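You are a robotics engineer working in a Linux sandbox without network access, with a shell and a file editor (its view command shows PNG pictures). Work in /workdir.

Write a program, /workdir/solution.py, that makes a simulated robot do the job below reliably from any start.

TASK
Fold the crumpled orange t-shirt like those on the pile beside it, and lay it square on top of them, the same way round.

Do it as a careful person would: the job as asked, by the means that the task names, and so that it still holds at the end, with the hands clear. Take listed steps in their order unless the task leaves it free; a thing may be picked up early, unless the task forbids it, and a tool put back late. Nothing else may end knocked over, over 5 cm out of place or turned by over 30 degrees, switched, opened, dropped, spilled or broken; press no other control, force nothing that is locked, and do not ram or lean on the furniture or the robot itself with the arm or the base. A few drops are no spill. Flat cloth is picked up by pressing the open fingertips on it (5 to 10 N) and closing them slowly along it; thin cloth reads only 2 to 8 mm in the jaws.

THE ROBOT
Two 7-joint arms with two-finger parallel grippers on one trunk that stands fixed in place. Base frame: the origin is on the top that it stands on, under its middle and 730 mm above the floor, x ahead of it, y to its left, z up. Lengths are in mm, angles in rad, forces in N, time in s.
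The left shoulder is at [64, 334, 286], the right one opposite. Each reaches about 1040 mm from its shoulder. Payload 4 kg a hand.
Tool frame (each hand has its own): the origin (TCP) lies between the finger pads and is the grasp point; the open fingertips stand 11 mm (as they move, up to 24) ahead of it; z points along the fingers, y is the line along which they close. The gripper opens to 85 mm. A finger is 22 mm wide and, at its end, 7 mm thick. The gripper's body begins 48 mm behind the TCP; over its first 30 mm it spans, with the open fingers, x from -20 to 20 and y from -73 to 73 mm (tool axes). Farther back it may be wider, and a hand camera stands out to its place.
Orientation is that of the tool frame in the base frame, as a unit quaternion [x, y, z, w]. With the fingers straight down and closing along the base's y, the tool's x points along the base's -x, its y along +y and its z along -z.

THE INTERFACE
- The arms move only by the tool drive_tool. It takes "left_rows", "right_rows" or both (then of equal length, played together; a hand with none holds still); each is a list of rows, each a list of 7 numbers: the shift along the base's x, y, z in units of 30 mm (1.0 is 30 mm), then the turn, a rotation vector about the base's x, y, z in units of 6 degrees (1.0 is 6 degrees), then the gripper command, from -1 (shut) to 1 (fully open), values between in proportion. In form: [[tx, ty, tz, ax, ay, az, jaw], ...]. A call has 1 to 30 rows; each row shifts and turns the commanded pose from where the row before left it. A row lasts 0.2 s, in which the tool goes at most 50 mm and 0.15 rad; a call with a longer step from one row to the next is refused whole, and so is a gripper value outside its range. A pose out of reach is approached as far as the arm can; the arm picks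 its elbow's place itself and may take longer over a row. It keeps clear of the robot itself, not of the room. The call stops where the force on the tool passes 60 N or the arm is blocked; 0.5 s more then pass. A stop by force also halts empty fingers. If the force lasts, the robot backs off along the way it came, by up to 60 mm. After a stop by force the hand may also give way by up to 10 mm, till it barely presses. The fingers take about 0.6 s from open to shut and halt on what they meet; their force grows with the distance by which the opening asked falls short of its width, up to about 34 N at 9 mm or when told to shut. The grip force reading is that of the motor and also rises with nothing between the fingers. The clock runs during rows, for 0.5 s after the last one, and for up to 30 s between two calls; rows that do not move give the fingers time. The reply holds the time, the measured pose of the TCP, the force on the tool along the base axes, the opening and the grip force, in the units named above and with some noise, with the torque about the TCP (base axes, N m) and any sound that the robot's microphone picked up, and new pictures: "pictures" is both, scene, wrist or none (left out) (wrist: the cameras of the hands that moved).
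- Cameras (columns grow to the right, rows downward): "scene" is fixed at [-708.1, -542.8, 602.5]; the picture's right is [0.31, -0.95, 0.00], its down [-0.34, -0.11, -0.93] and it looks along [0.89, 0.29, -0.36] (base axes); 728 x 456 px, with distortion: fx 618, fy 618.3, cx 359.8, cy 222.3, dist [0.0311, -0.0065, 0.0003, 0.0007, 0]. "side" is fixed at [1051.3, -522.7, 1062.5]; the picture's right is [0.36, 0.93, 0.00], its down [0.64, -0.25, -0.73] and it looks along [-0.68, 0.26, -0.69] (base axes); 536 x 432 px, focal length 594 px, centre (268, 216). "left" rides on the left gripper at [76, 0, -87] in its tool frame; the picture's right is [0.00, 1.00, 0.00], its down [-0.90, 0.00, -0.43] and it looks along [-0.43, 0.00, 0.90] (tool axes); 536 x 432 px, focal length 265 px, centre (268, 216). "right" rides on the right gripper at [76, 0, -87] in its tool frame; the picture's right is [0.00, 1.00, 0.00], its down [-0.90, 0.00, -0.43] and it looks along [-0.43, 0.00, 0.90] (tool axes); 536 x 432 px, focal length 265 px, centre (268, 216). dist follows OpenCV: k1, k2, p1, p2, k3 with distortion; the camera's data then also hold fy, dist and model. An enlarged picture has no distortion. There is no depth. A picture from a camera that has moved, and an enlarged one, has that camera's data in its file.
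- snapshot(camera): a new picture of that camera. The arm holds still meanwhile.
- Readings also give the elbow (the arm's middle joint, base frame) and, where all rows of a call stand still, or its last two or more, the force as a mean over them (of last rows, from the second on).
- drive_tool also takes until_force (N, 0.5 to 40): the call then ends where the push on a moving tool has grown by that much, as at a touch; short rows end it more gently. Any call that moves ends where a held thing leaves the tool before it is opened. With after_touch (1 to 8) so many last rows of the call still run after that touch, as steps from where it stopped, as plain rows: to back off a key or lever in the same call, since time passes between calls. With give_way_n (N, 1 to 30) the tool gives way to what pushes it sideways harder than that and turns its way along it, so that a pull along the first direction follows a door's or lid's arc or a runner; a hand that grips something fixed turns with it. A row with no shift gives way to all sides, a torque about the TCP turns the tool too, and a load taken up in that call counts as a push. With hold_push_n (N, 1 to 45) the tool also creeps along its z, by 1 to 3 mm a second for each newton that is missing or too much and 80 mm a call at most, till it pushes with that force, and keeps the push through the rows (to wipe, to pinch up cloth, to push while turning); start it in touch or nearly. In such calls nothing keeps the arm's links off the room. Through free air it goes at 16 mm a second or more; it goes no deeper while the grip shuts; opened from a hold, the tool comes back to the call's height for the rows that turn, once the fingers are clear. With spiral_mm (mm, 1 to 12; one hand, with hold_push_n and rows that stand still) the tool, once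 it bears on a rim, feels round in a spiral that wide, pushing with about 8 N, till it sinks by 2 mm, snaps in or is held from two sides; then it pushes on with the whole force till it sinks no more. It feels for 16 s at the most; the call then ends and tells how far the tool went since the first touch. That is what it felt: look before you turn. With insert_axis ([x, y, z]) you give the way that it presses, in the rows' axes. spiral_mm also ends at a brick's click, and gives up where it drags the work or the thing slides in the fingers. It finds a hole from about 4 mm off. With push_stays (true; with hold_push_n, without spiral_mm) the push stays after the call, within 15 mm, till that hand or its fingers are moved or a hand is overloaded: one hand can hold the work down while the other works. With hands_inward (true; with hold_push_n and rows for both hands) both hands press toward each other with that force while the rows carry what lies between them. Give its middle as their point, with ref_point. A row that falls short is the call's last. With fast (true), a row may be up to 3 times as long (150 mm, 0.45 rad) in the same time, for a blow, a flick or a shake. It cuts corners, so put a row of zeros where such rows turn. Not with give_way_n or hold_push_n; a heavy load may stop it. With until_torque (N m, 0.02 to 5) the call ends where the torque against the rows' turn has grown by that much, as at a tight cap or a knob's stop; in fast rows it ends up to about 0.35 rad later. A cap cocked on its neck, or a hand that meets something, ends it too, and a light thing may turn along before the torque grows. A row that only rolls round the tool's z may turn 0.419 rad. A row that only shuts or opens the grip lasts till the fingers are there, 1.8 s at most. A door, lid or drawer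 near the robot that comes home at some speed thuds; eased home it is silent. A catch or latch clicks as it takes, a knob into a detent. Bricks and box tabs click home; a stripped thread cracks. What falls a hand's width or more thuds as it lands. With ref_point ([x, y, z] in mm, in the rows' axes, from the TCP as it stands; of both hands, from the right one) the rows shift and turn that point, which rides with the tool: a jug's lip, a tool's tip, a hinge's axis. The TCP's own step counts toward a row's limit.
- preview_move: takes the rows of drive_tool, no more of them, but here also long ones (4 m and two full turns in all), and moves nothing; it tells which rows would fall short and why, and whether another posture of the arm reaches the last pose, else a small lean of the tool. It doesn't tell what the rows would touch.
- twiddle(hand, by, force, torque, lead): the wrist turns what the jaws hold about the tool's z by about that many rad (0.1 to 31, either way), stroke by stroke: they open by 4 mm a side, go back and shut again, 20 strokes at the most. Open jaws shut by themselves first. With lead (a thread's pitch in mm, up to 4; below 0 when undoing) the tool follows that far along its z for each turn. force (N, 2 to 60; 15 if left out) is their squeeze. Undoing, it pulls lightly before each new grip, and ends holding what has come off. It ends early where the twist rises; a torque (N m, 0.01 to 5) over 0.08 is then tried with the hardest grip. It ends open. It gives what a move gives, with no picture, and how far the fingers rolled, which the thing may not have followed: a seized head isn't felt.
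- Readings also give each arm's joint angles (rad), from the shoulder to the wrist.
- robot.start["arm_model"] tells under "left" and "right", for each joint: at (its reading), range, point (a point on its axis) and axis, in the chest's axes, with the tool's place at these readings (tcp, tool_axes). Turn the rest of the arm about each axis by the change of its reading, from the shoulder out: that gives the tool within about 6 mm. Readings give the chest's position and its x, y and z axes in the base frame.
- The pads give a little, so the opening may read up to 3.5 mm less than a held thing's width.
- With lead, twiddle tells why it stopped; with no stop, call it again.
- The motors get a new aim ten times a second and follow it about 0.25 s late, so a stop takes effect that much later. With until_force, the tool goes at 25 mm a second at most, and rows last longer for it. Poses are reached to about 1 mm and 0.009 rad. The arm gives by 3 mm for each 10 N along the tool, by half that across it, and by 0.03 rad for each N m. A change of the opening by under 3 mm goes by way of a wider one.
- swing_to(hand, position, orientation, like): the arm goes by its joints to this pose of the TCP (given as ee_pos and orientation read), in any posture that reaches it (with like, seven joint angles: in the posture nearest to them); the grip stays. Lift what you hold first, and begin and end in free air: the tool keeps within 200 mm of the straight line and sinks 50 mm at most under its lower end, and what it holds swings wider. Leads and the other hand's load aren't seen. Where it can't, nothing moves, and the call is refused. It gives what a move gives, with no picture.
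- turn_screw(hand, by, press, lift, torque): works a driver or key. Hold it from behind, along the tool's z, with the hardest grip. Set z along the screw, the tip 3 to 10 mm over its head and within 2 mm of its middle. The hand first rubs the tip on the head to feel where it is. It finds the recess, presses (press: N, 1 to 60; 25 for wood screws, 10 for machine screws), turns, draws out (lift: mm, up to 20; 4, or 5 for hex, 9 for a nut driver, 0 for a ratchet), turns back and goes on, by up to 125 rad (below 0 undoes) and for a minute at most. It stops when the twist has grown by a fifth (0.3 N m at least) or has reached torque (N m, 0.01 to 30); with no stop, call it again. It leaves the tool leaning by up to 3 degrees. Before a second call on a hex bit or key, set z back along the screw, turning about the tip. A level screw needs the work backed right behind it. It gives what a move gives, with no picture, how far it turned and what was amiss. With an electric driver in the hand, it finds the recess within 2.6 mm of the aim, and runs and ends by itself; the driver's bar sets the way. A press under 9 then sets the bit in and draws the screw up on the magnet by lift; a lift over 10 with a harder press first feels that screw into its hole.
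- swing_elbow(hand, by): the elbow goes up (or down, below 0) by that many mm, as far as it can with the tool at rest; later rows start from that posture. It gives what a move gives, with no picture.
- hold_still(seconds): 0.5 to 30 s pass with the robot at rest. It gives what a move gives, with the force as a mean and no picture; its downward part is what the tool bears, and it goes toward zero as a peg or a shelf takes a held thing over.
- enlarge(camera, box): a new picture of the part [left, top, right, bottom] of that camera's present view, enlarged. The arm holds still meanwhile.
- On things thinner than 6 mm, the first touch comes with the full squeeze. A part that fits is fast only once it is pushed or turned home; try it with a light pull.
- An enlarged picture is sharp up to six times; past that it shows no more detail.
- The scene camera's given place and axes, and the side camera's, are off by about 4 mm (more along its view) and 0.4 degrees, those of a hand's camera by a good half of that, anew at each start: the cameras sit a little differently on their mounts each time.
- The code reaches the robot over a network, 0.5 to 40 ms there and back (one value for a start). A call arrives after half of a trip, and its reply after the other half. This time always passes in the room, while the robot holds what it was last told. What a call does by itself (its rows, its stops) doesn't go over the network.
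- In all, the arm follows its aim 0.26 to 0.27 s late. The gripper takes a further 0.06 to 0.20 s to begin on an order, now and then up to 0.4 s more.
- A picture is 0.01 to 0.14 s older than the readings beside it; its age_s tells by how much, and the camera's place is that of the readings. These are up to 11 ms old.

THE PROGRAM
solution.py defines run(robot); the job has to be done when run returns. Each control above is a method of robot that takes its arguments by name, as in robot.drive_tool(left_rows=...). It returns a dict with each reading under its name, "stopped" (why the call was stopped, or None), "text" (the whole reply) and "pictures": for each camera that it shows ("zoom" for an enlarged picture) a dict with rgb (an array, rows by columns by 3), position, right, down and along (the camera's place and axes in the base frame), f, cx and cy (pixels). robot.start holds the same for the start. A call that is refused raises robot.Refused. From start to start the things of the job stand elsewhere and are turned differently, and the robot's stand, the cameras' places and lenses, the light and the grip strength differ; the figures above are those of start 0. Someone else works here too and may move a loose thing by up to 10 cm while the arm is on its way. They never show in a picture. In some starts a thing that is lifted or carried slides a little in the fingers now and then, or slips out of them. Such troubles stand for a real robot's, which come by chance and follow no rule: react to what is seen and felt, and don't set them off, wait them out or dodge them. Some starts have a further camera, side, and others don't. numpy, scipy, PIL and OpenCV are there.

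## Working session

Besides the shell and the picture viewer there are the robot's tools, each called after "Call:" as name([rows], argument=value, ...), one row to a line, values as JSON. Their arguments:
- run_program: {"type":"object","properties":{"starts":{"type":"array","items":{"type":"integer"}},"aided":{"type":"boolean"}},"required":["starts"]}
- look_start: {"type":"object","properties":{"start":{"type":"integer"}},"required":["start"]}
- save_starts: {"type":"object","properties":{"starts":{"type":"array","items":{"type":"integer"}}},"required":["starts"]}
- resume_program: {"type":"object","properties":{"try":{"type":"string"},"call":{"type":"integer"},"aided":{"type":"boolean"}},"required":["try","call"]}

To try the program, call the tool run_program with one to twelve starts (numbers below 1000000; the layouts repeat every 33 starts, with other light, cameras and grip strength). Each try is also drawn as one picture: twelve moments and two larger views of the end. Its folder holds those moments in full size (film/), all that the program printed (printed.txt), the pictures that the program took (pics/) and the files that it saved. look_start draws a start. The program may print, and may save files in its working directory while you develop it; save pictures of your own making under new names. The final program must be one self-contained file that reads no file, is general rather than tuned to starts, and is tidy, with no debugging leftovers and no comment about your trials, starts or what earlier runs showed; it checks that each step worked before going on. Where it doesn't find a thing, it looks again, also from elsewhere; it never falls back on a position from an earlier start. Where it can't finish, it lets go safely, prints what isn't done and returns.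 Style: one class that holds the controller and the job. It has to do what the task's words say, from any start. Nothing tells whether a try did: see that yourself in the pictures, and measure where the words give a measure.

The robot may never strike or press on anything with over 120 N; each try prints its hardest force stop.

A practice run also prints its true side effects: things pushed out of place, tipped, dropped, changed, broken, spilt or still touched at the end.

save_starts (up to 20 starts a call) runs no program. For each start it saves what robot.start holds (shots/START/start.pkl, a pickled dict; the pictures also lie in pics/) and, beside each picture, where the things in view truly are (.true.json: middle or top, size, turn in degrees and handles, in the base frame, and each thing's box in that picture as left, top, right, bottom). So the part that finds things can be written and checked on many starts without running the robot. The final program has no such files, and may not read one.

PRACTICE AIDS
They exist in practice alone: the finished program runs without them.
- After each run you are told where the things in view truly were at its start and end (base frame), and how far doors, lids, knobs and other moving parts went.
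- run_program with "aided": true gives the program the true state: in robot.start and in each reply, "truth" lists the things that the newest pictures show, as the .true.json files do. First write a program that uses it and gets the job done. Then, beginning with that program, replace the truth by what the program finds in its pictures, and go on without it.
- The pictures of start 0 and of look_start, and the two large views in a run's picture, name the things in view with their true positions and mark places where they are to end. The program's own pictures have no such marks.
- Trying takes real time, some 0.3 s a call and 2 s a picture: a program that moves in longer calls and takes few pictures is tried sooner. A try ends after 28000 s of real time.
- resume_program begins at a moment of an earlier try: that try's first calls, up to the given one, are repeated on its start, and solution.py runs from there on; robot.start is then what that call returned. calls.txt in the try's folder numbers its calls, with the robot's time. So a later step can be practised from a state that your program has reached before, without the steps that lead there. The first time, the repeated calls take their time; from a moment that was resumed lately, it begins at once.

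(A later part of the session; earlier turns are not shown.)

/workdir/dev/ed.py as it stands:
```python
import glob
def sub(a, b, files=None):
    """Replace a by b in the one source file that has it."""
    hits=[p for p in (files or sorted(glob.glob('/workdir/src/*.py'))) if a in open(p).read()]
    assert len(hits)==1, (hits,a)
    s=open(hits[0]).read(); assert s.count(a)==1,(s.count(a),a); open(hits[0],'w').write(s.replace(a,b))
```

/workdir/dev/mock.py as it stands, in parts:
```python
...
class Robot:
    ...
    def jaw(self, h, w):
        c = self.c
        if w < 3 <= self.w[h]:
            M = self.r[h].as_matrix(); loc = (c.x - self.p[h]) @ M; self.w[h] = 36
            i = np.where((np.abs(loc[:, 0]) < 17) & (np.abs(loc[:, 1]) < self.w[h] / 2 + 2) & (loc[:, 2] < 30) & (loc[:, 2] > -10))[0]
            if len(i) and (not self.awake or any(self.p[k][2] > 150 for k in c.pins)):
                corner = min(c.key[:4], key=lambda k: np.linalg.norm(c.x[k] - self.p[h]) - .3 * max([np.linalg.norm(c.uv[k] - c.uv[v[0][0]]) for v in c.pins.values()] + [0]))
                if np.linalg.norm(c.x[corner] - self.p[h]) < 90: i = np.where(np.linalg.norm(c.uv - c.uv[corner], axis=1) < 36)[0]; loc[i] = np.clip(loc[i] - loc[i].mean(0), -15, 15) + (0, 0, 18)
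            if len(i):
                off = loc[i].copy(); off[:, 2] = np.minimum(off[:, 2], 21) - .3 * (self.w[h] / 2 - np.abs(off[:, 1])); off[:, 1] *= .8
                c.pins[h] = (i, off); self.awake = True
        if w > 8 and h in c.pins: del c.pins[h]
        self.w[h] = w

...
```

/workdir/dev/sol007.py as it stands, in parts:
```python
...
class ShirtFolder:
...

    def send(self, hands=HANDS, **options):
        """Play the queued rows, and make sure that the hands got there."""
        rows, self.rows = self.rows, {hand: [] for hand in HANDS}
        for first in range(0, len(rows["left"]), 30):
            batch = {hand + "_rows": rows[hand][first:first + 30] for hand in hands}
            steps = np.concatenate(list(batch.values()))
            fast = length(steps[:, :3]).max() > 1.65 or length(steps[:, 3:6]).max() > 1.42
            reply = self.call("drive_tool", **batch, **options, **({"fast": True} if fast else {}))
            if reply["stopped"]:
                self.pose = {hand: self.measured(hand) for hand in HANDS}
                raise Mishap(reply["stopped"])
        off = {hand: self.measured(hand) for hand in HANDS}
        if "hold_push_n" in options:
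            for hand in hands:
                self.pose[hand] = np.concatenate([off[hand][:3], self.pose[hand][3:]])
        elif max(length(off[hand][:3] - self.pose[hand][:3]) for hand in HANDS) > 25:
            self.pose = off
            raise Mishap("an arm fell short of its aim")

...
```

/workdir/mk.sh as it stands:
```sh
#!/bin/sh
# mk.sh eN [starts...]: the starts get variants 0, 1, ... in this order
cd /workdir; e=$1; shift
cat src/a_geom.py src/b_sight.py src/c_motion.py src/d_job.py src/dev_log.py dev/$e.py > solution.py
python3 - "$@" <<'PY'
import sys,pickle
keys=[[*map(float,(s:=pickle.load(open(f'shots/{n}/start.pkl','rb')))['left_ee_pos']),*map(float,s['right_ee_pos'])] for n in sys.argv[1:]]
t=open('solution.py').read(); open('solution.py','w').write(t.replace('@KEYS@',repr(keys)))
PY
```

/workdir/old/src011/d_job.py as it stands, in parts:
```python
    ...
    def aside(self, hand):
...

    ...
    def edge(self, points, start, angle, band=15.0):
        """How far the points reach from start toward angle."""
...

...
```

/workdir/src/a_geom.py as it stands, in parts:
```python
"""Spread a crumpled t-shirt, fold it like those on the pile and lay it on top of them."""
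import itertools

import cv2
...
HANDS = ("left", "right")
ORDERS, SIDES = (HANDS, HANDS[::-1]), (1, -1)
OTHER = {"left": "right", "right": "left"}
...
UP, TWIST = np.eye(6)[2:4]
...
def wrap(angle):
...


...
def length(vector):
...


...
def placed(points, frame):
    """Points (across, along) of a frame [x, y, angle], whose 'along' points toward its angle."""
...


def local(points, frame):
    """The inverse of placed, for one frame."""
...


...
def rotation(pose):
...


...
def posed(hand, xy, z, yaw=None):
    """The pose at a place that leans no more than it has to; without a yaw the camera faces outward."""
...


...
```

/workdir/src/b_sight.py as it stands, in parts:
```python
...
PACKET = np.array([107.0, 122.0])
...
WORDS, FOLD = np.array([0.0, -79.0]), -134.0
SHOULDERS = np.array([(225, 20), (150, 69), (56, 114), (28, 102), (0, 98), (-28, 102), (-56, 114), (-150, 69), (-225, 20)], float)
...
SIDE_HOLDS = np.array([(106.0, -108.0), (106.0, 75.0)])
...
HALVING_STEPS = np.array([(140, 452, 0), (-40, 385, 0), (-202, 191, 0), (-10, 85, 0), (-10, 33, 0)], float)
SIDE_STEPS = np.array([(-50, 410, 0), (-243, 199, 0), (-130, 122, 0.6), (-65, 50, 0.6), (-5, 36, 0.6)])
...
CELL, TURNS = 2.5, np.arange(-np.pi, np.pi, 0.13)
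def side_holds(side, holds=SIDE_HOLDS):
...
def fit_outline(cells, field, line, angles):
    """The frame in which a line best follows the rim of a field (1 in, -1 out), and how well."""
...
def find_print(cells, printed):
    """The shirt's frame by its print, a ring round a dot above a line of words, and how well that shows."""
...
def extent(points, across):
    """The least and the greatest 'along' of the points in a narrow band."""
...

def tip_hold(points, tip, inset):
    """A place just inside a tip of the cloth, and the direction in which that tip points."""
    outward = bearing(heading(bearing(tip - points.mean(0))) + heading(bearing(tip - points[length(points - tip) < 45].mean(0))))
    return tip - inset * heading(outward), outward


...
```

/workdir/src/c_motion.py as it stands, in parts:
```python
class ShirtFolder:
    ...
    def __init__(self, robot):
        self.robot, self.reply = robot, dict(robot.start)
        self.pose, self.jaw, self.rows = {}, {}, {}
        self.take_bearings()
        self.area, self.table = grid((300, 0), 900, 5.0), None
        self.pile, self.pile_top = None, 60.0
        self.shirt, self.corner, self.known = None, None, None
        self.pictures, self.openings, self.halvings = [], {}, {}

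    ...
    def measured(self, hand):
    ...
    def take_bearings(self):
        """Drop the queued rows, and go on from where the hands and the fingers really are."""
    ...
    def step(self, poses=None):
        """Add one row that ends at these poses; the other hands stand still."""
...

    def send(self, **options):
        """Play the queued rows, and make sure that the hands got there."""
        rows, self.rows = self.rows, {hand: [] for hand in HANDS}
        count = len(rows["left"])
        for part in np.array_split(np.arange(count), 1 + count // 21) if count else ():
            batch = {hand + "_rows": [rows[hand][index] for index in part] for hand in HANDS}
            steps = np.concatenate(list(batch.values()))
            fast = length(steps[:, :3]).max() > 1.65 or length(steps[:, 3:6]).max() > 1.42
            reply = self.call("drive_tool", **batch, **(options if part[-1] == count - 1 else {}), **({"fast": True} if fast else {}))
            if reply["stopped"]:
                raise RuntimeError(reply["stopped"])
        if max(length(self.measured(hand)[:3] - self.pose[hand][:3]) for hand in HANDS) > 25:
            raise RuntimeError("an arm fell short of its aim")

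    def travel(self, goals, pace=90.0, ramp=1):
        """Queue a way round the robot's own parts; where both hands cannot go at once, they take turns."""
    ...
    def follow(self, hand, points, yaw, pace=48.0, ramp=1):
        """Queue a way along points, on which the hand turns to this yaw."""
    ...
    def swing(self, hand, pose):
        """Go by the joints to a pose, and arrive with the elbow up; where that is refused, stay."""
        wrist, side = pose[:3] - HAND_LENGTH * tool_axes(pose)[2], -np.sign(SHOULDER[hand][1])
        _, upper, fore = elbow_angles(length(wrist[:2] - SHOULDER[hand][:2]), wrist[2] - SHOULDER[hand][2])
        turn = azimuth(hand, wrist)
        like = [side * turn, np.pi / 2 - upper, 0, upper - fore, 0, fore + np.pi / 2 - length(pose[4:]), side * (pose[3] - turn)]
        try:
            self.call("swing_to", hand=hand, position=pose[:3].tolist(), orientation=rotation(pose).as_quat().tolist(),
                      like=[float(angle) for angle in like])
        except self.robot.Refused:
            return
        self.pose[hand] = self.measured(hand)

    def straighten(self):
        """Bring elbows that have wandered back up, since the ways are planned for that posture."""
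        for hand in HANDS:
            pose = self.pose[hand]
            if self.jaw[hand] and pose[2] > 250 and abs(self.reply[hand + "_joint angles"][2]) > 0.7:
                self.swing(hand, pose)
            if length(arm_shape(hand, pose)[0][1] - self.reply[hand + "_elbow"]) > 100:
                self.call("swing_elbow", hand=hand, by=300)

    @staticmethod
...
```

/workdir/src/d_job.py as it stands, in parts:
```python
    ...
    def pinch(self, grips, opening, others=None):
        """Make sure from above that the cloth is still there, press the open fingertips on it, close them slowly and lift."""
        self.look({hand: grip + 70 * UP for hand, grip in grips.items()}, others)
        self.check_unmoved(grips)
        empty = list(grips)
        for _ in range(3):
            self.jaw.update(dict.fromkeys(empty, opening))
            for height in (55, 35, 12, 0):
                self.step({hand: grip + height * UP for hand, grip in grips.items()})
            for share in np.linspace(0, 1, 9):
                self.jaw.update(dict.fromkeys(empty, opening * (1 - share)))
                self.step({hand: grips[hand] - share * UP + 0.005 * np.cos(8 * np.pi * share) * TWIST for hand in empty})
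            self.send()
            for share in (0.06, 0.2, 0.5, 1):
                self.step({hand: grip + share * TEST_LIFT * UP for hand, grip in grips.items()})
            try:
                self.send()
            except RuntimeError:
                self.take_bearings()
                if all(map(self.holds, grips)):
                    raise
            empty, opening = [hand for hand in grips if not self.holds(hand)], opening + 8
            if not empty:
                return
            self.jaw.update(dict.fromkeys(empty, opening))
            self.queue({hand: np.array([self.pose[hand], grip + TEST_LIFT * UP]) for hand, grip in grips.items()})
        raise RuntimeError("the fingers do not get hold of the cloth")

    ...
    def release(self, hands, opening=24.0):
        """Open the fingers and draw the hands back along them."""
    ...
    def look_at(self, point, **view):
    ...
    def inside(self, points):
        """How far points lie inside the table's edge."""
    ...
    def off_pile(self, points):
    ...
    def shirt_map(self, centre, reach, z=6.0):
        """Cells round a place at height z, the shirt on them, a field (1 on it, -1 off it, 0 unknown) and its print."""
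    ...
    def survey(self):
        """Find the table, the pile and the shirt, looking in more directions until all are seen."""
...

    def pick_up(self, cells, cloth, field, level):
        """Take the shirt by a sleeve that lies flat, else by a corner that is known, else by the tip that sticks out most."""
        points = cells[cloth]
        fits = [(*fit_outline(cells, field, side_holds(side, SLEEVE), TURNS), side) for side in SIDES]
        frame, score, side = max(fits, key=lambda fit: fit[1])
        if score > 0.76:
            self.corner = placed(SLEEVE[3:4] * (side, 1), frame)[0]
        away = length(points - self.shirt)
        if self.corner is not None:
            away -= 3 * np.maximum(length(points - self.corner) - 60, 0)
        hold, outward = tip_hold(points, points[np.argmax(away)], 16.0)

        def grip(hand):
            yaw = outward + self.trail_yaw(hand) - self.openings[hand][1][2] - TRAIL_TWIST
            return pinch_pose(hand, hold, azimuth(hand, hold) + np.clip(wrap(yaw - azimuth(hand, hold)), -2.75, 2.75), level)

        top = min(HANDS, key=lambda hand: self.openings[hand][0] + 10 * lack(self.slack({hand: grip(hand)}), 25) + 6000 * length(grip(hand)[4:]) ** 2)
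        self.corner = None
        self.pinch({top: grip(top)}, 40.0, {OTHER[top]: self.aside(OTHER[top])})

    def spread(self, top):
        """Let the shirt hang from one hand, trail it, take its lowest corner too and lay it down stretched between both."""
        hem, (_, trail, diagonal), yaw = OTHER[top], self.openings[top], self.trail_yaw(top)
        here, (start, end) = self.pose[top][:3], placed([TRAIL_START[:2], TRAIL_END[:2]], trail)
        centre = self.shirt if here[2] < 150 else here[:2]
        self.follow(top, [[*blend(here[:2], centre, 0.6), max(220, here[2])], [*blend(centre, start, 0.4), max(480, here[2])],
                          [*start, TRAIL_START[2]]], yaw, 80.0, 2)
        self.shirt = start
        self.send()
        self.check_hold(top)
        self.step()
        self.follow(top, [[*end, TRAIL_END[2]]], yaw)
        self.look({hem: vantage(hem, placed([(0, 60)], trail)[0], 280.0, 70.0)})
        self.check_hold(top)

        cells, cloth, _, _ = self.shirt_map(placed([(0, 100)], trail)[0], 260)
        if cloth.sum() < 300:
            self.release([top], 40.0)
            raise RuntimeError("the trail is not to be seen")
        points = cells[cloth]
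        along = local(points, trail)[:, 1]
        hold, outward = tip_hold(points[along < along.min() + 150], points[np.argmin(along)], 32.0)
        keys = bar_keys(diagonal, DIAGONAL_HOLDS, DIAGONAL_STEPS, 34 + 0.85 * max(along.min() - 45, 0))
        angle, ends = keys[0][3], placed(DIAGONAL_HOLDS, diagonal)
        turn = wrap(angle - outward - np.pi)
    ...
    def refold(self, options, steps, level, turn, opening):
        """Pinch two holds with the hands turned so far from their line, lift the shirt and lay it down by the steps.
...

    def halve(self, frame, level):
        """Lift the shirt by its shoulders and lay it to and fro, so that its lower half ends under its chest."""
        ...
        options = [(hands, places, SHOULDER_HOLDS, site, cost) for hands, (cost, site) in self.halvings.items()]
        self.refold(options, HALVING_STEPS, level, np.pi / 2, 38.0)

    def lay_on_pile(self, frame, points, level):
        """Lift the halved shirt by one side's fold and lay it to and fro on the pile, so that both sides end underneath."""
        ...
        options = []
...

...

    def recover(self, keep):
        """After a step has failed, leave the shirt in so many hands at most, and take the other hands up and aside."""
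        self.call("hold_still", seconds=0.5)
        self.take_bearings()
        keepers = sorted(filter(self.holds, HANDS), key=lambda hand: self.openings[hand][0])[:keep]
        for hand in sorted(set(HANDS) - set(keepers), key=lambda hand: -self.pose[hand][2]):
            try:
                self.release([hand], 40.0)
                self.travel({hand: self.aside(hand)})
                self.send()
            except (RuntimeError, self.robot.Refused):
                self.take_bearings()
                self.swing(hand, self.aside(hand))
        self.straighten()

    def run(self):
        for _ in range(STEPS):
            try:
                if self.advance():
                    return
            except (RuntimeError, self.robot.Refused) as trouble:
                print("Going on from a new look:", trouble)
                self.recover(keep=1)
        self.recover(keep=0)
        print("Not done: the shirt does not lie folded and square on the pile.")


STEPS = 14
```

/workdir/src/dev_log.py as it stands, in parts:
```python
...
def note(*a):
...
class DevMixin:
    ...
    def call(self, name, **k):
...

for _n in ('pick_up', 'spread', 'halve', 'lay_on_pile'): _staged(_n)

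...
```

View /workdir/dev/o.png

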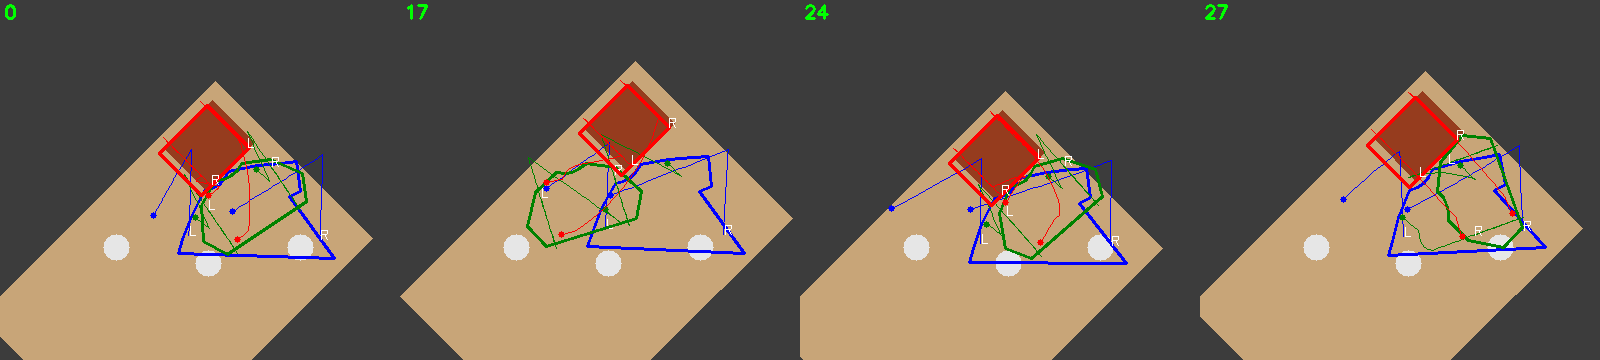

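```bash
cd /workdir; cat > /tmp/e.py <<'EOF'
import sys; sys.path.insert(0,'/workdir/dev')
from ed import sub
sub('''                self.step({hand: grip + height * UP for hand, grip in grips.items()})
            for share in np.linspace(0, 1, 9):
                self.jaw.update(dict.fromkeys(empty, opening * (1 - share)))
                self.step({hand: grips[hand] - share * UP + 0.005 * np.cos(8 * np.pi * share) * TWIST for hand in empty})
            self.send()
''','''                self.step({hand: grip + height * UP for hand, grip in grips.items()})
            if on_pile:
                self.send()
            for share in np.linspace(0, 1, 9):
                self.jaw.update(dict.fromkeys(empty, opening * (1 - share)))
                self.step({hand: grips[hand] - share * UP + 0.005 * np.cos(8 * np.pi * share) * TWIST for hand in empty})
            if on_pile:
                self.send(grips, hold_push_n=8)
            else:
                self.send()
''')
sub('''        empty = list(grips)
''','''        empty, on_pile = list(grips), any(grip[2] > self.pile_top for grip in grips.values())
''')
sub('''    def send(self, **options):
        """Play the queued rows, and make sure that the hands got there."""''','''    def send(self, hands=HANDS, **options):
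        """Play these hands' queued rows, and make sure that they got there."""''')
sub('''[rows[hand][index] for index in part] for hand in HANDS}''','''[rows[hand][index] for index in part] for hand in hands}''')
sub('''        if max(length(self.measured(hand)[:3]''','''        if "hold_push_n" in options:
            self.pose.update({hand: self.measured(hand) for hand in hands})
        if max(length(self.measured(hand)[:3]''')
a=open('/workdir/src/d_job.py').read()
i,j=a.index('    def lay_on_pile('),a.index('    def recover(')
a=a[:i]+'''    def lay_on_pile(self, frame, level):
        """Lift the halved shirt by one side's fold and lay it to and fro on the pile, so that both sides end underneath.

        Where it lies on the pile already, it is taken farther in, to keep the fingers off the pile's edge.
        """
        inset = 20.0 * bool(level)
        fold, collar = np.mean([extent(self.halved, across) for across in (-60, 60)], 0)
        goal = np.array([*placed([(0, 4 - (fold + collar) / 2)], self.pile)[0], self.pile[2]])
        options = []
        for hands, side in itertools.product(ORDERS, SIDES):
            holds = SIDE_HOLDS + [(-inset, extent(self.halved, side * 90)[0] + PACKET[1] + inset / 2), (-inset, 0)]
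            options.append((hands, placed(side_holds(side, holds), frame), side_holds(side, holds), goal, 0))
        steps = SIDE_STEPS + (0, self.pile_top, 0) + np.outer([1, 0.7, 0.3, 0, 0], (inset, -inset, 0))
        self.refold(options, steps, level, 0.0, 44.0)
        self.lays += 1

    def lies_square(self, frame, points):
        """Whether the packet is square on the pile; each new try is judged a little more leniently."""
        errors = self.off_pile(points).max() / 30, abs(local(frame[:2], self.pile)[0]) / 20, abs(wrap(frame[2] - self.pile[2])) / 0.11
        return max(errors) < 0.8 + 0.2 * self.lays

    def advance(self):
        """See how the shirt lies and take the step that comes next. Tell whether the job is done."""
        for hand in filter(self.holds, HANDS):
            self.spread(hand)
            return False
        if not self.openings:
            self.survey()
        else:
            self.look_at(self.shirt, **({"z": 330.0, "ahead": 60.0} if self.off_pile(self.shirt) < 0 else {}))
        level = self.pile_top + 12 if self.off_pile(self.shirt) < 0 else 0.0
        cells, cloth, field, printed = self.shirt_map(self.shirt, 380, level + 6)
        if cloth.sum() < 1500:
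            self.openings = {}
            raise RuntimeError("the shirt is not where it was")
        self.shirt = cells[cloth].mean(0)
        frame, match = find_print(cells, printed)
        points = local(cells[cloth], frame)
        if match > 0.25 and level and self.halved is not None and self.off_pile(cells[cloth]).max() < 70:
            if self.lies_square(frame, cells[cloth]):
                return True
            self.lay_on_pile(frame, level)
        elif match > 0.25 and not level and is_halved(points):
            self.halved = points
            self.lay_on_pile(frame, level)
        else:
            self.halved = None
            frame, score = fit_outline(cells, field, SHOULDERS, TURNS)
            if not level and score > 0.66 and (length(cells[printed] - frame[:2]) < 130).sum() > 80:
                self.halve(frame)
            else:
                self.pick_up(cells, cloth, field)
        return False

'''+a[j:]
open('/workdir/src/d_job.py','w').write(a)
sub('def halve(self, frame, level):','def halve(self, frame):')
sub('self.refold(options, HALVING_STEPS, level,','self.refold(options, HALVING_STEPS, 0.0,')
sub('''    def pick_up(self, cells, cloth, field, level):''','''    def pick_up(self, cells, cloth, field):''')
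sub('''        points = cells[cloth]
        fits =''','''        points, level = cells[cloth & (self.off_pile(cells) > 30)], 0.0
        fits =''')
sub('''        away = length(points - self.shirt)
        if self.corner is not None:
            away -= 3 * np.maximum(length(points - self.corner) - 60, 0)
        hold, outward = tip_hold(points, points[np.argmax(away)], 16.0)
''','''        if len(points) < 200:
            hold, outward, level = self.pile[:2], self.pile[2], self.pile_top + 12
        else:
            away = length(points - self.shirt) + 3 * np.minimum(self.inside(points) - 10, 0)
            if self.corner is not None:
                away -= 3 * np.maximum(length(points - self.corner) - 40, 0)
            hold, outward = tip_hold(cells[cloth], points[np.argmax(away)], 16.0)
''')
sub('''self.shirt, self.corner, self.known = None, None, None''','''self.shirt, self.corner, self.known, self.halved, self.lays = None, None, None, None, 0''')
sub('''def tip_hold(''','''def is_halved(points):
    """Whether the cloth, in the frame of its print, reaches from a straight fold below the words to the collar."""
    folds, collars = np.transpose([extent(points, across) for across in (-75, 0, 75)])
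    return np.abs(folds - FOLD).max() < 32 and np.abs(collars - 112).max() < 45


def tip_hold(''')
sub('''except (RuntimeError, self.robot.Refused) as trouble:''','''except (RuntimeError, ValueError, self.robot.Refused) as trouble:''')
EOF
python3 /tmp/e.py
cat > dev/e13.py <<'EOF'


class Dev(DevMixin, ShirtFolder):
    def go(self):
        global STEPS
        STEPS = 8
        try: self.run()
        except KeyboardInterrupt: pass
        except Exception as e: note(_tb.format_exc()); print('ENDED', repr(e)[:150])
        print(getattr(self, 'stages', None))

    def lies_square(self, frame, points):
        note('  square', super().lies_square(frame, points))
        return self.lays > 1

    def advance(self):
        if _time.time() - self._t0 > 2100 and self.stage != 'lay_on_pile': raise KeyboardInterrupt
        return super().advance()

    def pick_up(self, *a):
        if 'lay_on_pile' in getattr(self, 'stages', []): raise KeyboardInterrupt
        DevMixin.pick_up(self, *a)


def run(robot):
    Dev(robot).go()
EOF
sed -i 's/note(.  drape., list(ways),/note("  drape", list(ways), [w[-1, [0, 1, 3]].round(1).tolist() for w in ways.values()],/' src/dev_log.py
./mk.sh e13; (python3 dev/ri.py 2 11 19 > /tmp/a.txt 2>&1 &  python3 dev/ri.py 4 23 17 > /tmp/b.txt 2>&1; wait); cat /tmp/a.txt /tmp/b.txt; grep -v "^     [lr] \|TRUTH" /tmp/mock/4/log.txt | tail -32 | cut -c1-250
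```

```text
Going on from a new look: the fingers do not get hold of the cloth
Going on from a new look: there is no free way for the arms
Going on from a new look: there is no free way for the arms
Going on from a new look: there is no free way for the arms
Not done: the shirt does not lie folded and square on the pile.
['pick_up', 'spread', 'halve', 'lay_on_pile', 'lay_on_pile', 'spread', 'spread', 'spread']
start 2: t=168 awake=138 calls=56 wall=22 {(1, 23): -16, (2, 23): -15} [(26, (24, 19), 0.42, 84), (19, (24, 19), 0.27, 120), (24, (29, 43), 0.77, 136)]
['pick_up', 'spread', 'halve', 'lay_on_pile', 'lay_on_pile']
start 11: t=114 awake=86 calls=44 wall=16 {} [(12, (24, 23), 0.5, 144), (38, (24, 19), 0.08, 190), (29, (16, 43), 0.7, 300), (23, (1, 40), 0.77, 520)]
Going on from a new look: the fingers do not get hold of the cloth
Going on from a new look: there is no free way for the arms
Going on from a new look: there is no free way for the arms
Going on from a new look: the shirt has been moved
Not done: the shirt does not lie folded and square on the pile.
['pick_up', 'spread', 'halve', 'lay_on_pile', 'lay_on_pile', 'spread', 'spread', 'spread']
start 19: t=172 awake=146 calls=61 wall=23 {} [(36, (24, 19), 0.29, 129), (41, (13, 0), 0.22, 239), (23, (34, 71), 0.89, 432)]
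['pick_up', 'spread', 'halve', 'lay_on_pile', 'lay_on_pile']
start 4: t=112 awake=84 calls=43 wall=16 {(1, 23): -24, (2, 23): -23} [(34, (31, 70), 0.22, 170), (24, (45, 70), 0.07, 180), (29, (30, 40), 0.65, 280), (26, (7, 40), 0.67, 428)]
['pick_up', 'spread', 'halve', 'lay_on_pile', 'lay_on_pile']
start 23: t=118 awake=91 calls=44 wall=17 {(36, 36): -4, (37, 29): -11, (38, 29): -12, (39, 29): -10} [(27, (34, 23), 0.29, 225), (10, (44, 16), 0.35, 291), (20, (35, 71), 1.18, 221), (-1, (0, 12), 1.12, 306)]
['pick_up', 'spread', 'halve', 'lay_on_pile', 'lay_on_pile']
start 17: t=122 awake=93 calls=46 wall=17 {(30, 46): -3, (31, 46): -3, (32, 46): -3} [(21, (34, 35), 0.61, 96), (20, (54, 63), 0.32, 135), (-3, (0, 46), 0.74, 256), (26, (34, 55), 0.6, 443)]
#34 [14 t=91.9 cpu 0.2] drive_tool n=9 {'pictures': 'wrist', 'fast': True}
SHOT after lay_on_pile 34
  > find_print (array([369.34, 242.3 ,  -3.14]), np.float32(0.27955925))
  extents [[0.0, 0.0], [-150.0, 90.0], [-151.0, 89.0], [-151.0, 89.0], [0.0, 0.0]] widths [[-98.0, 105.0], [-97.0, 108.0], [-97.0, 106.0], [-96.0, 109.0]] abcdn [[-41.0, 95.0], [53.0, 93.0], [5.0, -23.0], [7.0, -23.0], [6.0, 84.0]]
  END print [-6. 32.] 0.01 out 7.0 abcdn [[-47.0, 126.0], [47.0, 126.0], [-1.0, 9.0], [1.0, 9.0], [-0.0, 116.0]]
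  > find_print (array([369.34, 242.3 ,  -3.14]), np.float32(0.27955925))
  square True
STAGE lay_on_pile [array([369.34, 242.3 ,  -3.14]), np.float64(72.4912457245373)]
    option ['right', 'left'] [[294.9, 155.8, 0.0], [477.0, 157.0, 0.0]] -> [[309.9, 167.2, -0.0], [487.0, 166.6, -0.0]] 449 116 26.0 [7, 40]
    option ['left', 'right'] [[294.9, 155.8, 0.0], [477.0, 157.0, 0.0]] -> [[309.9, 167.2, -0.0], [487.0, 166.6, -0.0]] 477 136 27.0 [34, 55]
    option ['right', 'left'] [[294.9, 155.8, 3.1], [477.0, 157.0, 0.0]] -> [[309.9, 167.2, 3.1], [487.0, 166.6, -0.0]] 501 167 26.0 [7, 40]
#35 [15 t=94.4 cpu 0.7] drive_tool n=10 {'pictures': 'wrist', 'fast': True}
SHOT hover lay_on_pile 35
#36 [15 t=95.7 cpu 0.0] drive_tool n=4 {}
#37 [15 t=98.7 cpu 0.0] drive_tool n=9 {'hold_push_n': 8}
#38 [15 t=100.0 cpu 0.0] drive_tool n=4 {}
  drape ['right', 'left'] [[309.9, 167.2, -0.0], [487.0, 166.6, -0.0]] least margin 26.0 at (np.int64(7), np.int64(40)) lean 0.67
#39 [15 t=101.9 cpu 0.0] drive_tool n=7 {'pictures': 'wrist', 'fast': True}
SHOT hang lay_on_pile 39
  > fit_outline (array([406.17, 248.29,   3.13]), np.float64(0.7223778972238825))
  pile fit [ 4.77  0.4  -0.  ]
  pile band 0.0 1.0 [0. 0.]
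#40 [16 t=104.6 cpu 0.1] drive_tool n=11 {}
#41 [16 t=107.9 cpu 0.0] drive_tool n=14 {}
#42 [16 t=109.9 cpu 0.0] drive_tool n=5 {}
#43 [16 t=112.4 cpu 0.1] drive_tool n=10 {'pictures': 'wrist', 'fast': True}
SHOT after lay_on_pile 43
  > find_print (array([368.67, 236.29,  -3.12]), np.float32(0.2830067))
  extents [[0.0, 0.0], [-150.0, 85.0], [-152.0, 89.0], [-153.0, 87.0], [0.0, 0.0]] widths [[-93.0, 112.0], [-92.0, 114.0], [-91.0, 115.0], [-90.0, 116.0]] abcdn [[-33.0, 94.0], [61.0, 91.0], [10.0, -24.0], [12.0, -24.0], [13.0, 83.0]]
  END print [-12.  33.] 0.02 out 7.0 abcdn [[-47.0, 126.0], [47.0, 126.0], [-1.0, 9.0], [1.0, 9.0], [-0.0, 116.0]]
  > find_print (array([368.67, 236.29,  -3.12]), np.float32(0.2830067))
  square True
```

```bash
cd /workdir; grep -v "TRUTH" /tmp/mock/2/log.txt | grep -A60 -m1 "TROUBLE" | cut -c1-150; grep plans /tmp/mock/2/log.txt /tmp/mock/19/log.txt| sed 's/np.float64//g; s/array//g; s/np.int64//g'
```

```text
TROUBLE the fingers do not get hold of the cloth
SHOT trouble 44
#45 [17 t=125.6 cpu 0.0] hold_still n=0 {}
     l [364. 152. 149.] [ 0.06  0.   -0.  ] err [0. 0. 0.] 0.0 F[0, 0, 0] w3.0 g35.0 q[0 0 0 0 0 0 0] E0
     r [180. 140. 149.] [0.06 0.   0.  ] err [ 0. -0.  0.] 0.0 F[0, 0, 0] w0.1 g35.0 q[0 0 0 0 0 0 0] E0
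#46 [17 t=129.6 cpu 0.1] drive_tool n=15 {'fast': True}
     l [364. 152. 149.] [ 0.06  0.   -0.  ] err [0. 0. 0.] 0.0 F[0, 0, 0] w3.0 g35.0 q[0 0 0 0 0 0 0] E0
     r [ 496. -441.  520.] [-0.25  0.29 -0.07] err [-0.  0.  0.] 0.0 F[0, 0, 0] w40.0 g0.0 q[0 0 0 0 0 0 0] E0
STAGE spread ['left']
#47 [18 t=132.7 cpu 0.0] drive_tool n=13 {'fast': True}
     l [ 309. -185.  615.] [-1.85  0.29 -0.6 ] err [0. 0. 0.] 0.0 F[0, 0, 0] w3.0 g35.0 q[0 0 0 0 0 0 0] E0
     r [ 496. -441.  520.] [-0.25  0.29 -0.07] err [-0.  0.  0.] 0.0 F[0, 0, 0] w40.0 g0.0 q[0 0 0 0 0 0 0] E0
#48 [18 t=137.2 cpu 0.0] drive_tool n=20 {'pictures': 'wrist', 'fast': True}
     l [129. 138. 310.] [-1.85 -0.03  0.08] err [-0. -0.  0.] 0.0 F[0, 0, 0] w3.0 g35.0 q[0 0 0 0 0 0 0] E0
     r [ 295. -119.  280.] [0.73 0.07 0.07] err [-0.   0.1  0. ] 0.0 F[0, 0, 0] w85.0 g0.0 q[0 0 0 0 0 0 0] E0
SHOT trail 48
  > find_print (array([260.39, -97.61,   0.  ]), 0.0)
  > tip_hold (array([130.18, 137.95]), np.float64(-0.3364229497255417))
TROUBLE there is no free way for the arms
SHOT trouble 48
#49 [18 t=137.7 cpu 0.1] hold_still n=0 {}
     l [129. 138. 310.] [-1.85 -0.03  0.08] err [-0. -0.  0.] 0.0 F[0, 0, 0] w3.0 g35.0 q[0 0 0 0 0 0 0] E0
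     r [ 295. -119.  280.] [0.73 0.07 0.07] err [-0.   0.1  0. ] 0.0 F[0, 0, 0] w85.0 g0.0 q[0 0 0 0 0 0 0] E0
#50 [19 t=140.9 cpu 0.0] drive_tool n=11 {'fast': True}
     l [129. 138. 310.] [-1.85 -0.03  0.08] err [0. 0. 0.] 0.0 F[0, 0, 0] w3.0 g35.0 q[0 0 0 0 0 0 0] E0
     r [ 496. -441.  520.] [-0.25  0.29 -0.07] err [-0.  -0.1  0. ] 0.0 F[0, 0, 0] w40.0 g0.0 q[0 0 0 0 0 0 0] E0
STAGE spread ['left']
#51 [19 t=143.2 cpu 0.0] drive_tool n=9 {'fast': True}
     l [ 309. -185.  615.] [-1.85  0.29 -0.6 ] err [0. 0. 0.] 0.0 F[0, 0, 0] w3.0 g35.0 q[0 0 0 0 0 0 0] E0
     r [ 496. -441.  520.] [-0.25  0.29 -0.07] err [-0.  -0.1  0. ] 0.0 F[0, 0, 0] w40.0 g0.0 q[0 0 0 0 0 0 0] E0
#52 [20 t=147.7 cpu 0.0] drive_tool n=20 {'pictures': 'wrist', 'fast': True}
     l [129. 138. 310.] [-1.85 -0.03  0.08] err [0.1 0.1 0. ] 0.0 F[0, 0, 0] w3.0 g35.0 q[0 0 0 0 0 0 0] E0
     r [ 295. -119.  280.] [0.73 0.07 0.07] err [-0. -0.  0.] 0.0 F[0, 0, 0] w85.0 g0.0 q[0 0 0 0 0 0 0] E0
SHOT trail 52
  > find_print (array([260.39, -97.61,   0.  ]), 0.0)
  > tip_hold (array([169.6, 101.5]), np.float64(-1.1426073321348407))
TROUBLE there is no free way for the arms
SHOT trouble 52
#53 [20 t=148.2 cpu 0.1] hold_still n=0 {}
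     l [129. 138. 310.] [-1.85 -0.03  0.08] err [0.1 0.1 0. ] 0.0 F[0, 0, 0] w3.0 g35.0 q[0 0 0 0 0 0 0] E0
     r [ 295. -119.  280.] [0.73 0.07 0.07] err [-0. -0.  0.] 0.0 F[0, 0, 0] w85.0 g0.0 q[0 0 0 0 0 0 0] E0
#54 [20 t=151.4 cpu 0.0] drive_tool n=11 {'fast': True}
     l [129. 138. 310.] [-1.85 -0.03  0.08] err [0. 0. 0.] 0.0 F[0, 0, 0] w3.0 g35.0 q[0 0 0 0 0 0 0] E0
     r [ 496. -441.  520.] [-0.25  0.29 -0.07] err [-0.  0.  0.] 0.0 F[0, 0, 0] w40.0 g0.0 q[0 0 0 0 0 0 0] E0
STAGE spread ['left']
#55 [20 t=153.7 cpu 0.0] drive_tool n=9 {'fast': True}
     l [ 309. -185.  615.] [-1.85  0.29 -0.6 ] err [0. 0. 0.] 0.0 F[0, 0, 0] w3.0 g35.0 q[0 0 0 0 0 0 0] E0
     r [ 496. -441.  520.] [-0.25  0.29 -0.07] err [-0.  0.  0.] 0.0 F[0, 0, 0] w40.0 g0.0 q[0 0 0 0 0 0 0] E0
#56 [21 t=158.2 cpu 0.0] drive_tool n=20 {'pictures': 'wrist', 'fast': True}
     l [129. 138. 310.] [-1.85 -0.03  0.08] err [-0. -0.  0.] 0.0 F[0, 0, 0] w3.0 g35.0 q[0 0 0 0 0 0 0] E0
     r [ 295. -119.  280.] [0.73 0.07 0.07] err [-0. -0.  0.] 0.0 F[0, 0, 0] w85.0 g0.0 q[0 0 0 0 0 0 0] E0
SHOT trail 56
  > find_print (array([260.39, -97.61,   0.  ]), 0.0)
  > tip_hold (array([142.3, 136.6]), np.float64(-0.6439984403873998))
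TROUBLE there is no free way for the arms
SHOT trouble 56
#57 [21 t=158.7 cpu 0.1] hold_still n=0 {}
     l [129. 138. 310.] [-1.85 -0.03  0.08] err [-0. -0.  0.] 0.0 F[0, 0, 0] w3.0 g35.0 q[0 0 0 0 0 0 0] E0
     r [ 295. -119.  280.] [0.73 0.07 0.07] err [-0. -0.  0.] 0.0 F[0, 0, 0] w85.0 g0.0 q[0 0 0 0 0 0 0] E0
#58 [21 t=161.9 cpu 0.0] drive_tool n=11 {'fast': True}
     l [129. 138. 310.] [-1.85 -0.03  0.08] err [0. 0. 0.] 0.0 F[0, 0, 0] w3.0 g35.0 q[0 0 0 0 0 0 0] E0
/tmp/mock/2/log.txt:plans 2.9 {('left', 'right'): ((5300.584582069439), ([291.  , -99.  ,   3.02])), ('right', 'left'): ((5866.851374081245), ([287.  , -44.  ,  -1.54]))} {'right': ((7503.1363032166), ([341.  ,  30.  ,  -1.54]), ([ 322.  , -118.  ,   -2.42])), 'left': ((12372.73620206493), ([ 309.  , -185.  ,    2.08]), ([240.  ,   6.  ,   1.24]))}
/tmp/mock/19/log.txt:plans 3.2 {('left', 'right'): ((6370.437456639446), ([ 450.  , -107.  ,    2.62])), ('right', 'left'): ((7216.070091762039), ([407.  , -79.  ,   1.34]))} {'right': ((7493.366598197216), ([ 470.  , -154.  ,   -1.92]), ([ 403. , -320. ,   -2.8])), 'left': ((7994.7747412922545), ([411. , -80. ,   2.6]), ([310.  , -99.  ,   1.86]))}
```

```bash
cd /workdir; cat > /tmp/e.py <<'EOF'
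import sys; sys.path.insert(0,'/workdir/dev')
from ed import sub
sub('''        raise RuntimeError("the fingers do not get hold of the cloth")''','''        self.release(grips)
        self.send()
        raise RuntimeError("the fingers do not get hold of the cloth")''')
sub('''        if cloth.sum() < 300:
            self.release([top], 40.0)
            raise RuntimeError("the trail is not to be seen")
        points = cells[cloth]
        along = local(points, trail)[:, 1]
''','''        points = cells[cloth]
        along = local(points, trail)[:, 1]
        if (along < 170).sum() < 100:
            self.put_down(top)
            return
''')
sub('''    def spread(self, top):''','''    def put_down(self, hand):
        """Lay what one hand holds along the trail's site and let go, so that its lowest corner can be taken next."""
        here, (far, middle, near) = self.pose[hand][:3], placed([(0, 330), (0, 200), (0, 70)], self.openings[hand][1])
        self.travel({OTHER[hand]: self.aside(OTHER[hand])})
        self.follow(hand, [[*here[:2], max(here[2], 300)], [*far, 360], [*near, 60]], posed(hand, near, 60)[3])
        self.release([hand], 40.0)
        self.shirt, self.corner = middle, far
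        self.send()

    def spread(self, top):''')
a=open('/workdir/src/d_job.py').read()
i=a.index('    def recover(')
a=a[:i]+'''    def recover(self, keep):
        """After a step has failed, leave the shirt in one hand at most, or put it down, and take the free hands aside."""
        self.call("hold_still", seconds=0.5)
        self.take_bearings()
        keepers = sorted(filter(self.holds, HANDS), key=lambda hand: self.openings[hand][0])[:1]
        for hand in sorted(HANDS, key=lambda hand: (hand in keepers, -self.pose[hand][2])):
            if hand in keepers and keep:
                break
            try:
                if hand in keepers:
                    self.put_down(hand)
                self.release([hand], 40.0)
                self.travel({hand: self.aside(hand)})
                self.send()
            except (RuntimeError, self.robot.Refused):
                self.take_bearings()
                self.call("drive_tool", **{hand + "_rows": [[0, 0, 0, 0, 0, 0, 0]]})
                self.take_bearings()
                self.swing(hand, self.aside(hand))
        self.straighten()

    def run(self):
        failed = False
        for _ in range(STEPS):
            try:
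                if self.advance():
                    return
                failed = False
            except (RuntimeError, ValueError, self.robot.Refused) as trouble:
                print("Going on from a new look:", trouble)
                self.recover(keep=not failed)
                failed = True
        self.recover(keep=False)
        print("Not done: the shirt does not lie folded and square on the pile.")


STEPS = 14
'''
open('/workdir/src/d_job.py','w').write(a)
sub('''                self.call("swing_elbow", hand=hand, by=300)
''','''                with contextlib.suppress(self.robot.Refused):
                    self.call("swing_elbow", hand=hand, by=300)
''')
sub('''        try:
            self.call("swing_to", hand=hand, position=pose[:3].tolist(), orientation=rotation(pose).as_quat().tolist(),
                      like=[float(angle) for angle in like])
        except self.robot.Refused:
            return
        self.pose[hand] = self.measured(hand)
''','''        with contextlib.suppress(self.robot.Refused):
            self.call("swing_to", hand=hand, position=pose[:3].tolist(), orientation=rotation(pose).as_quat().tolist(),
                      like=[float(angle) for angle in like])
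            self.pose[hand] = self.measured(hand)
''')
sub('import itertools\n','import contextlib\nimport itertools\n')
EOF
python3 /tmp/e.py; sed -i "s/for _n in ('pick_up', 'spread',/for _n in ('put_down', 'pick_up', 'spread',/" src/dev_log.py
sed -i 's/loc\[:, 2\] < 30) & (loc/loc[:, 2] < 42) \& (loc/' dev/mock.py
./mk.sh e13; (python3 dev/ri.py 2 27 > /tmp/a.txt 2>&1 &  python3 dev/ri.py 19 3 > /tmp/b.txt 2>&1; wait); cat /tmp/a.txt /tmp/b.txt
```

```text
Going on from a new look: the fingers do not get hold of the cloth
['pick_up', 'spread', 'halve', 'lay_on_pile', 'lay_on_pile']
start 2: t=138 awake=108 calls=48 wall=17 {(1, 23): -16, (2, 23): -15} [(26, (24, 19), 0.42, 84), (19, (24, 19), 0.27, 120), (24, (29, 43), 0.77, 136)]
['pick_up', 'spread', 'halve', 'lay_on_pile', 'lay_on_pile']
start 27: t=123 awake=95 calls=47 wall=17 {} [(0, (34, 35), 0.57, 101), (7, (50, 35), 0.69, 73), (10, (0, 13), 0.6, 128), (26, (34, 55), 0.6, 415)]
Going on from a new look: the fingers do not get hold of the cloth
['pick_up', 'spread', 'halve', 'lay_on_pile', 'lay_on_pile']
start 19: t=136 awake=110 calls=49 wall=17 {} [(36, (24, 19), 0.29, 129), (41, (13, 0), 0.22, 239), (23, (34, 71), 0.89, 432)]
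['pick_up', 'spread', 'halve', 'lay_on_pile', 'lay_on_pile']
start 3: t=128 awake=102 calls=47 wall=18 {} [(11, (24, 23), 0.59, 141), (41, (41, 0), 0.28, 247), (23, (34, 71), 1.09, 487), (9, (34, 71), 1.1, 734)]
```

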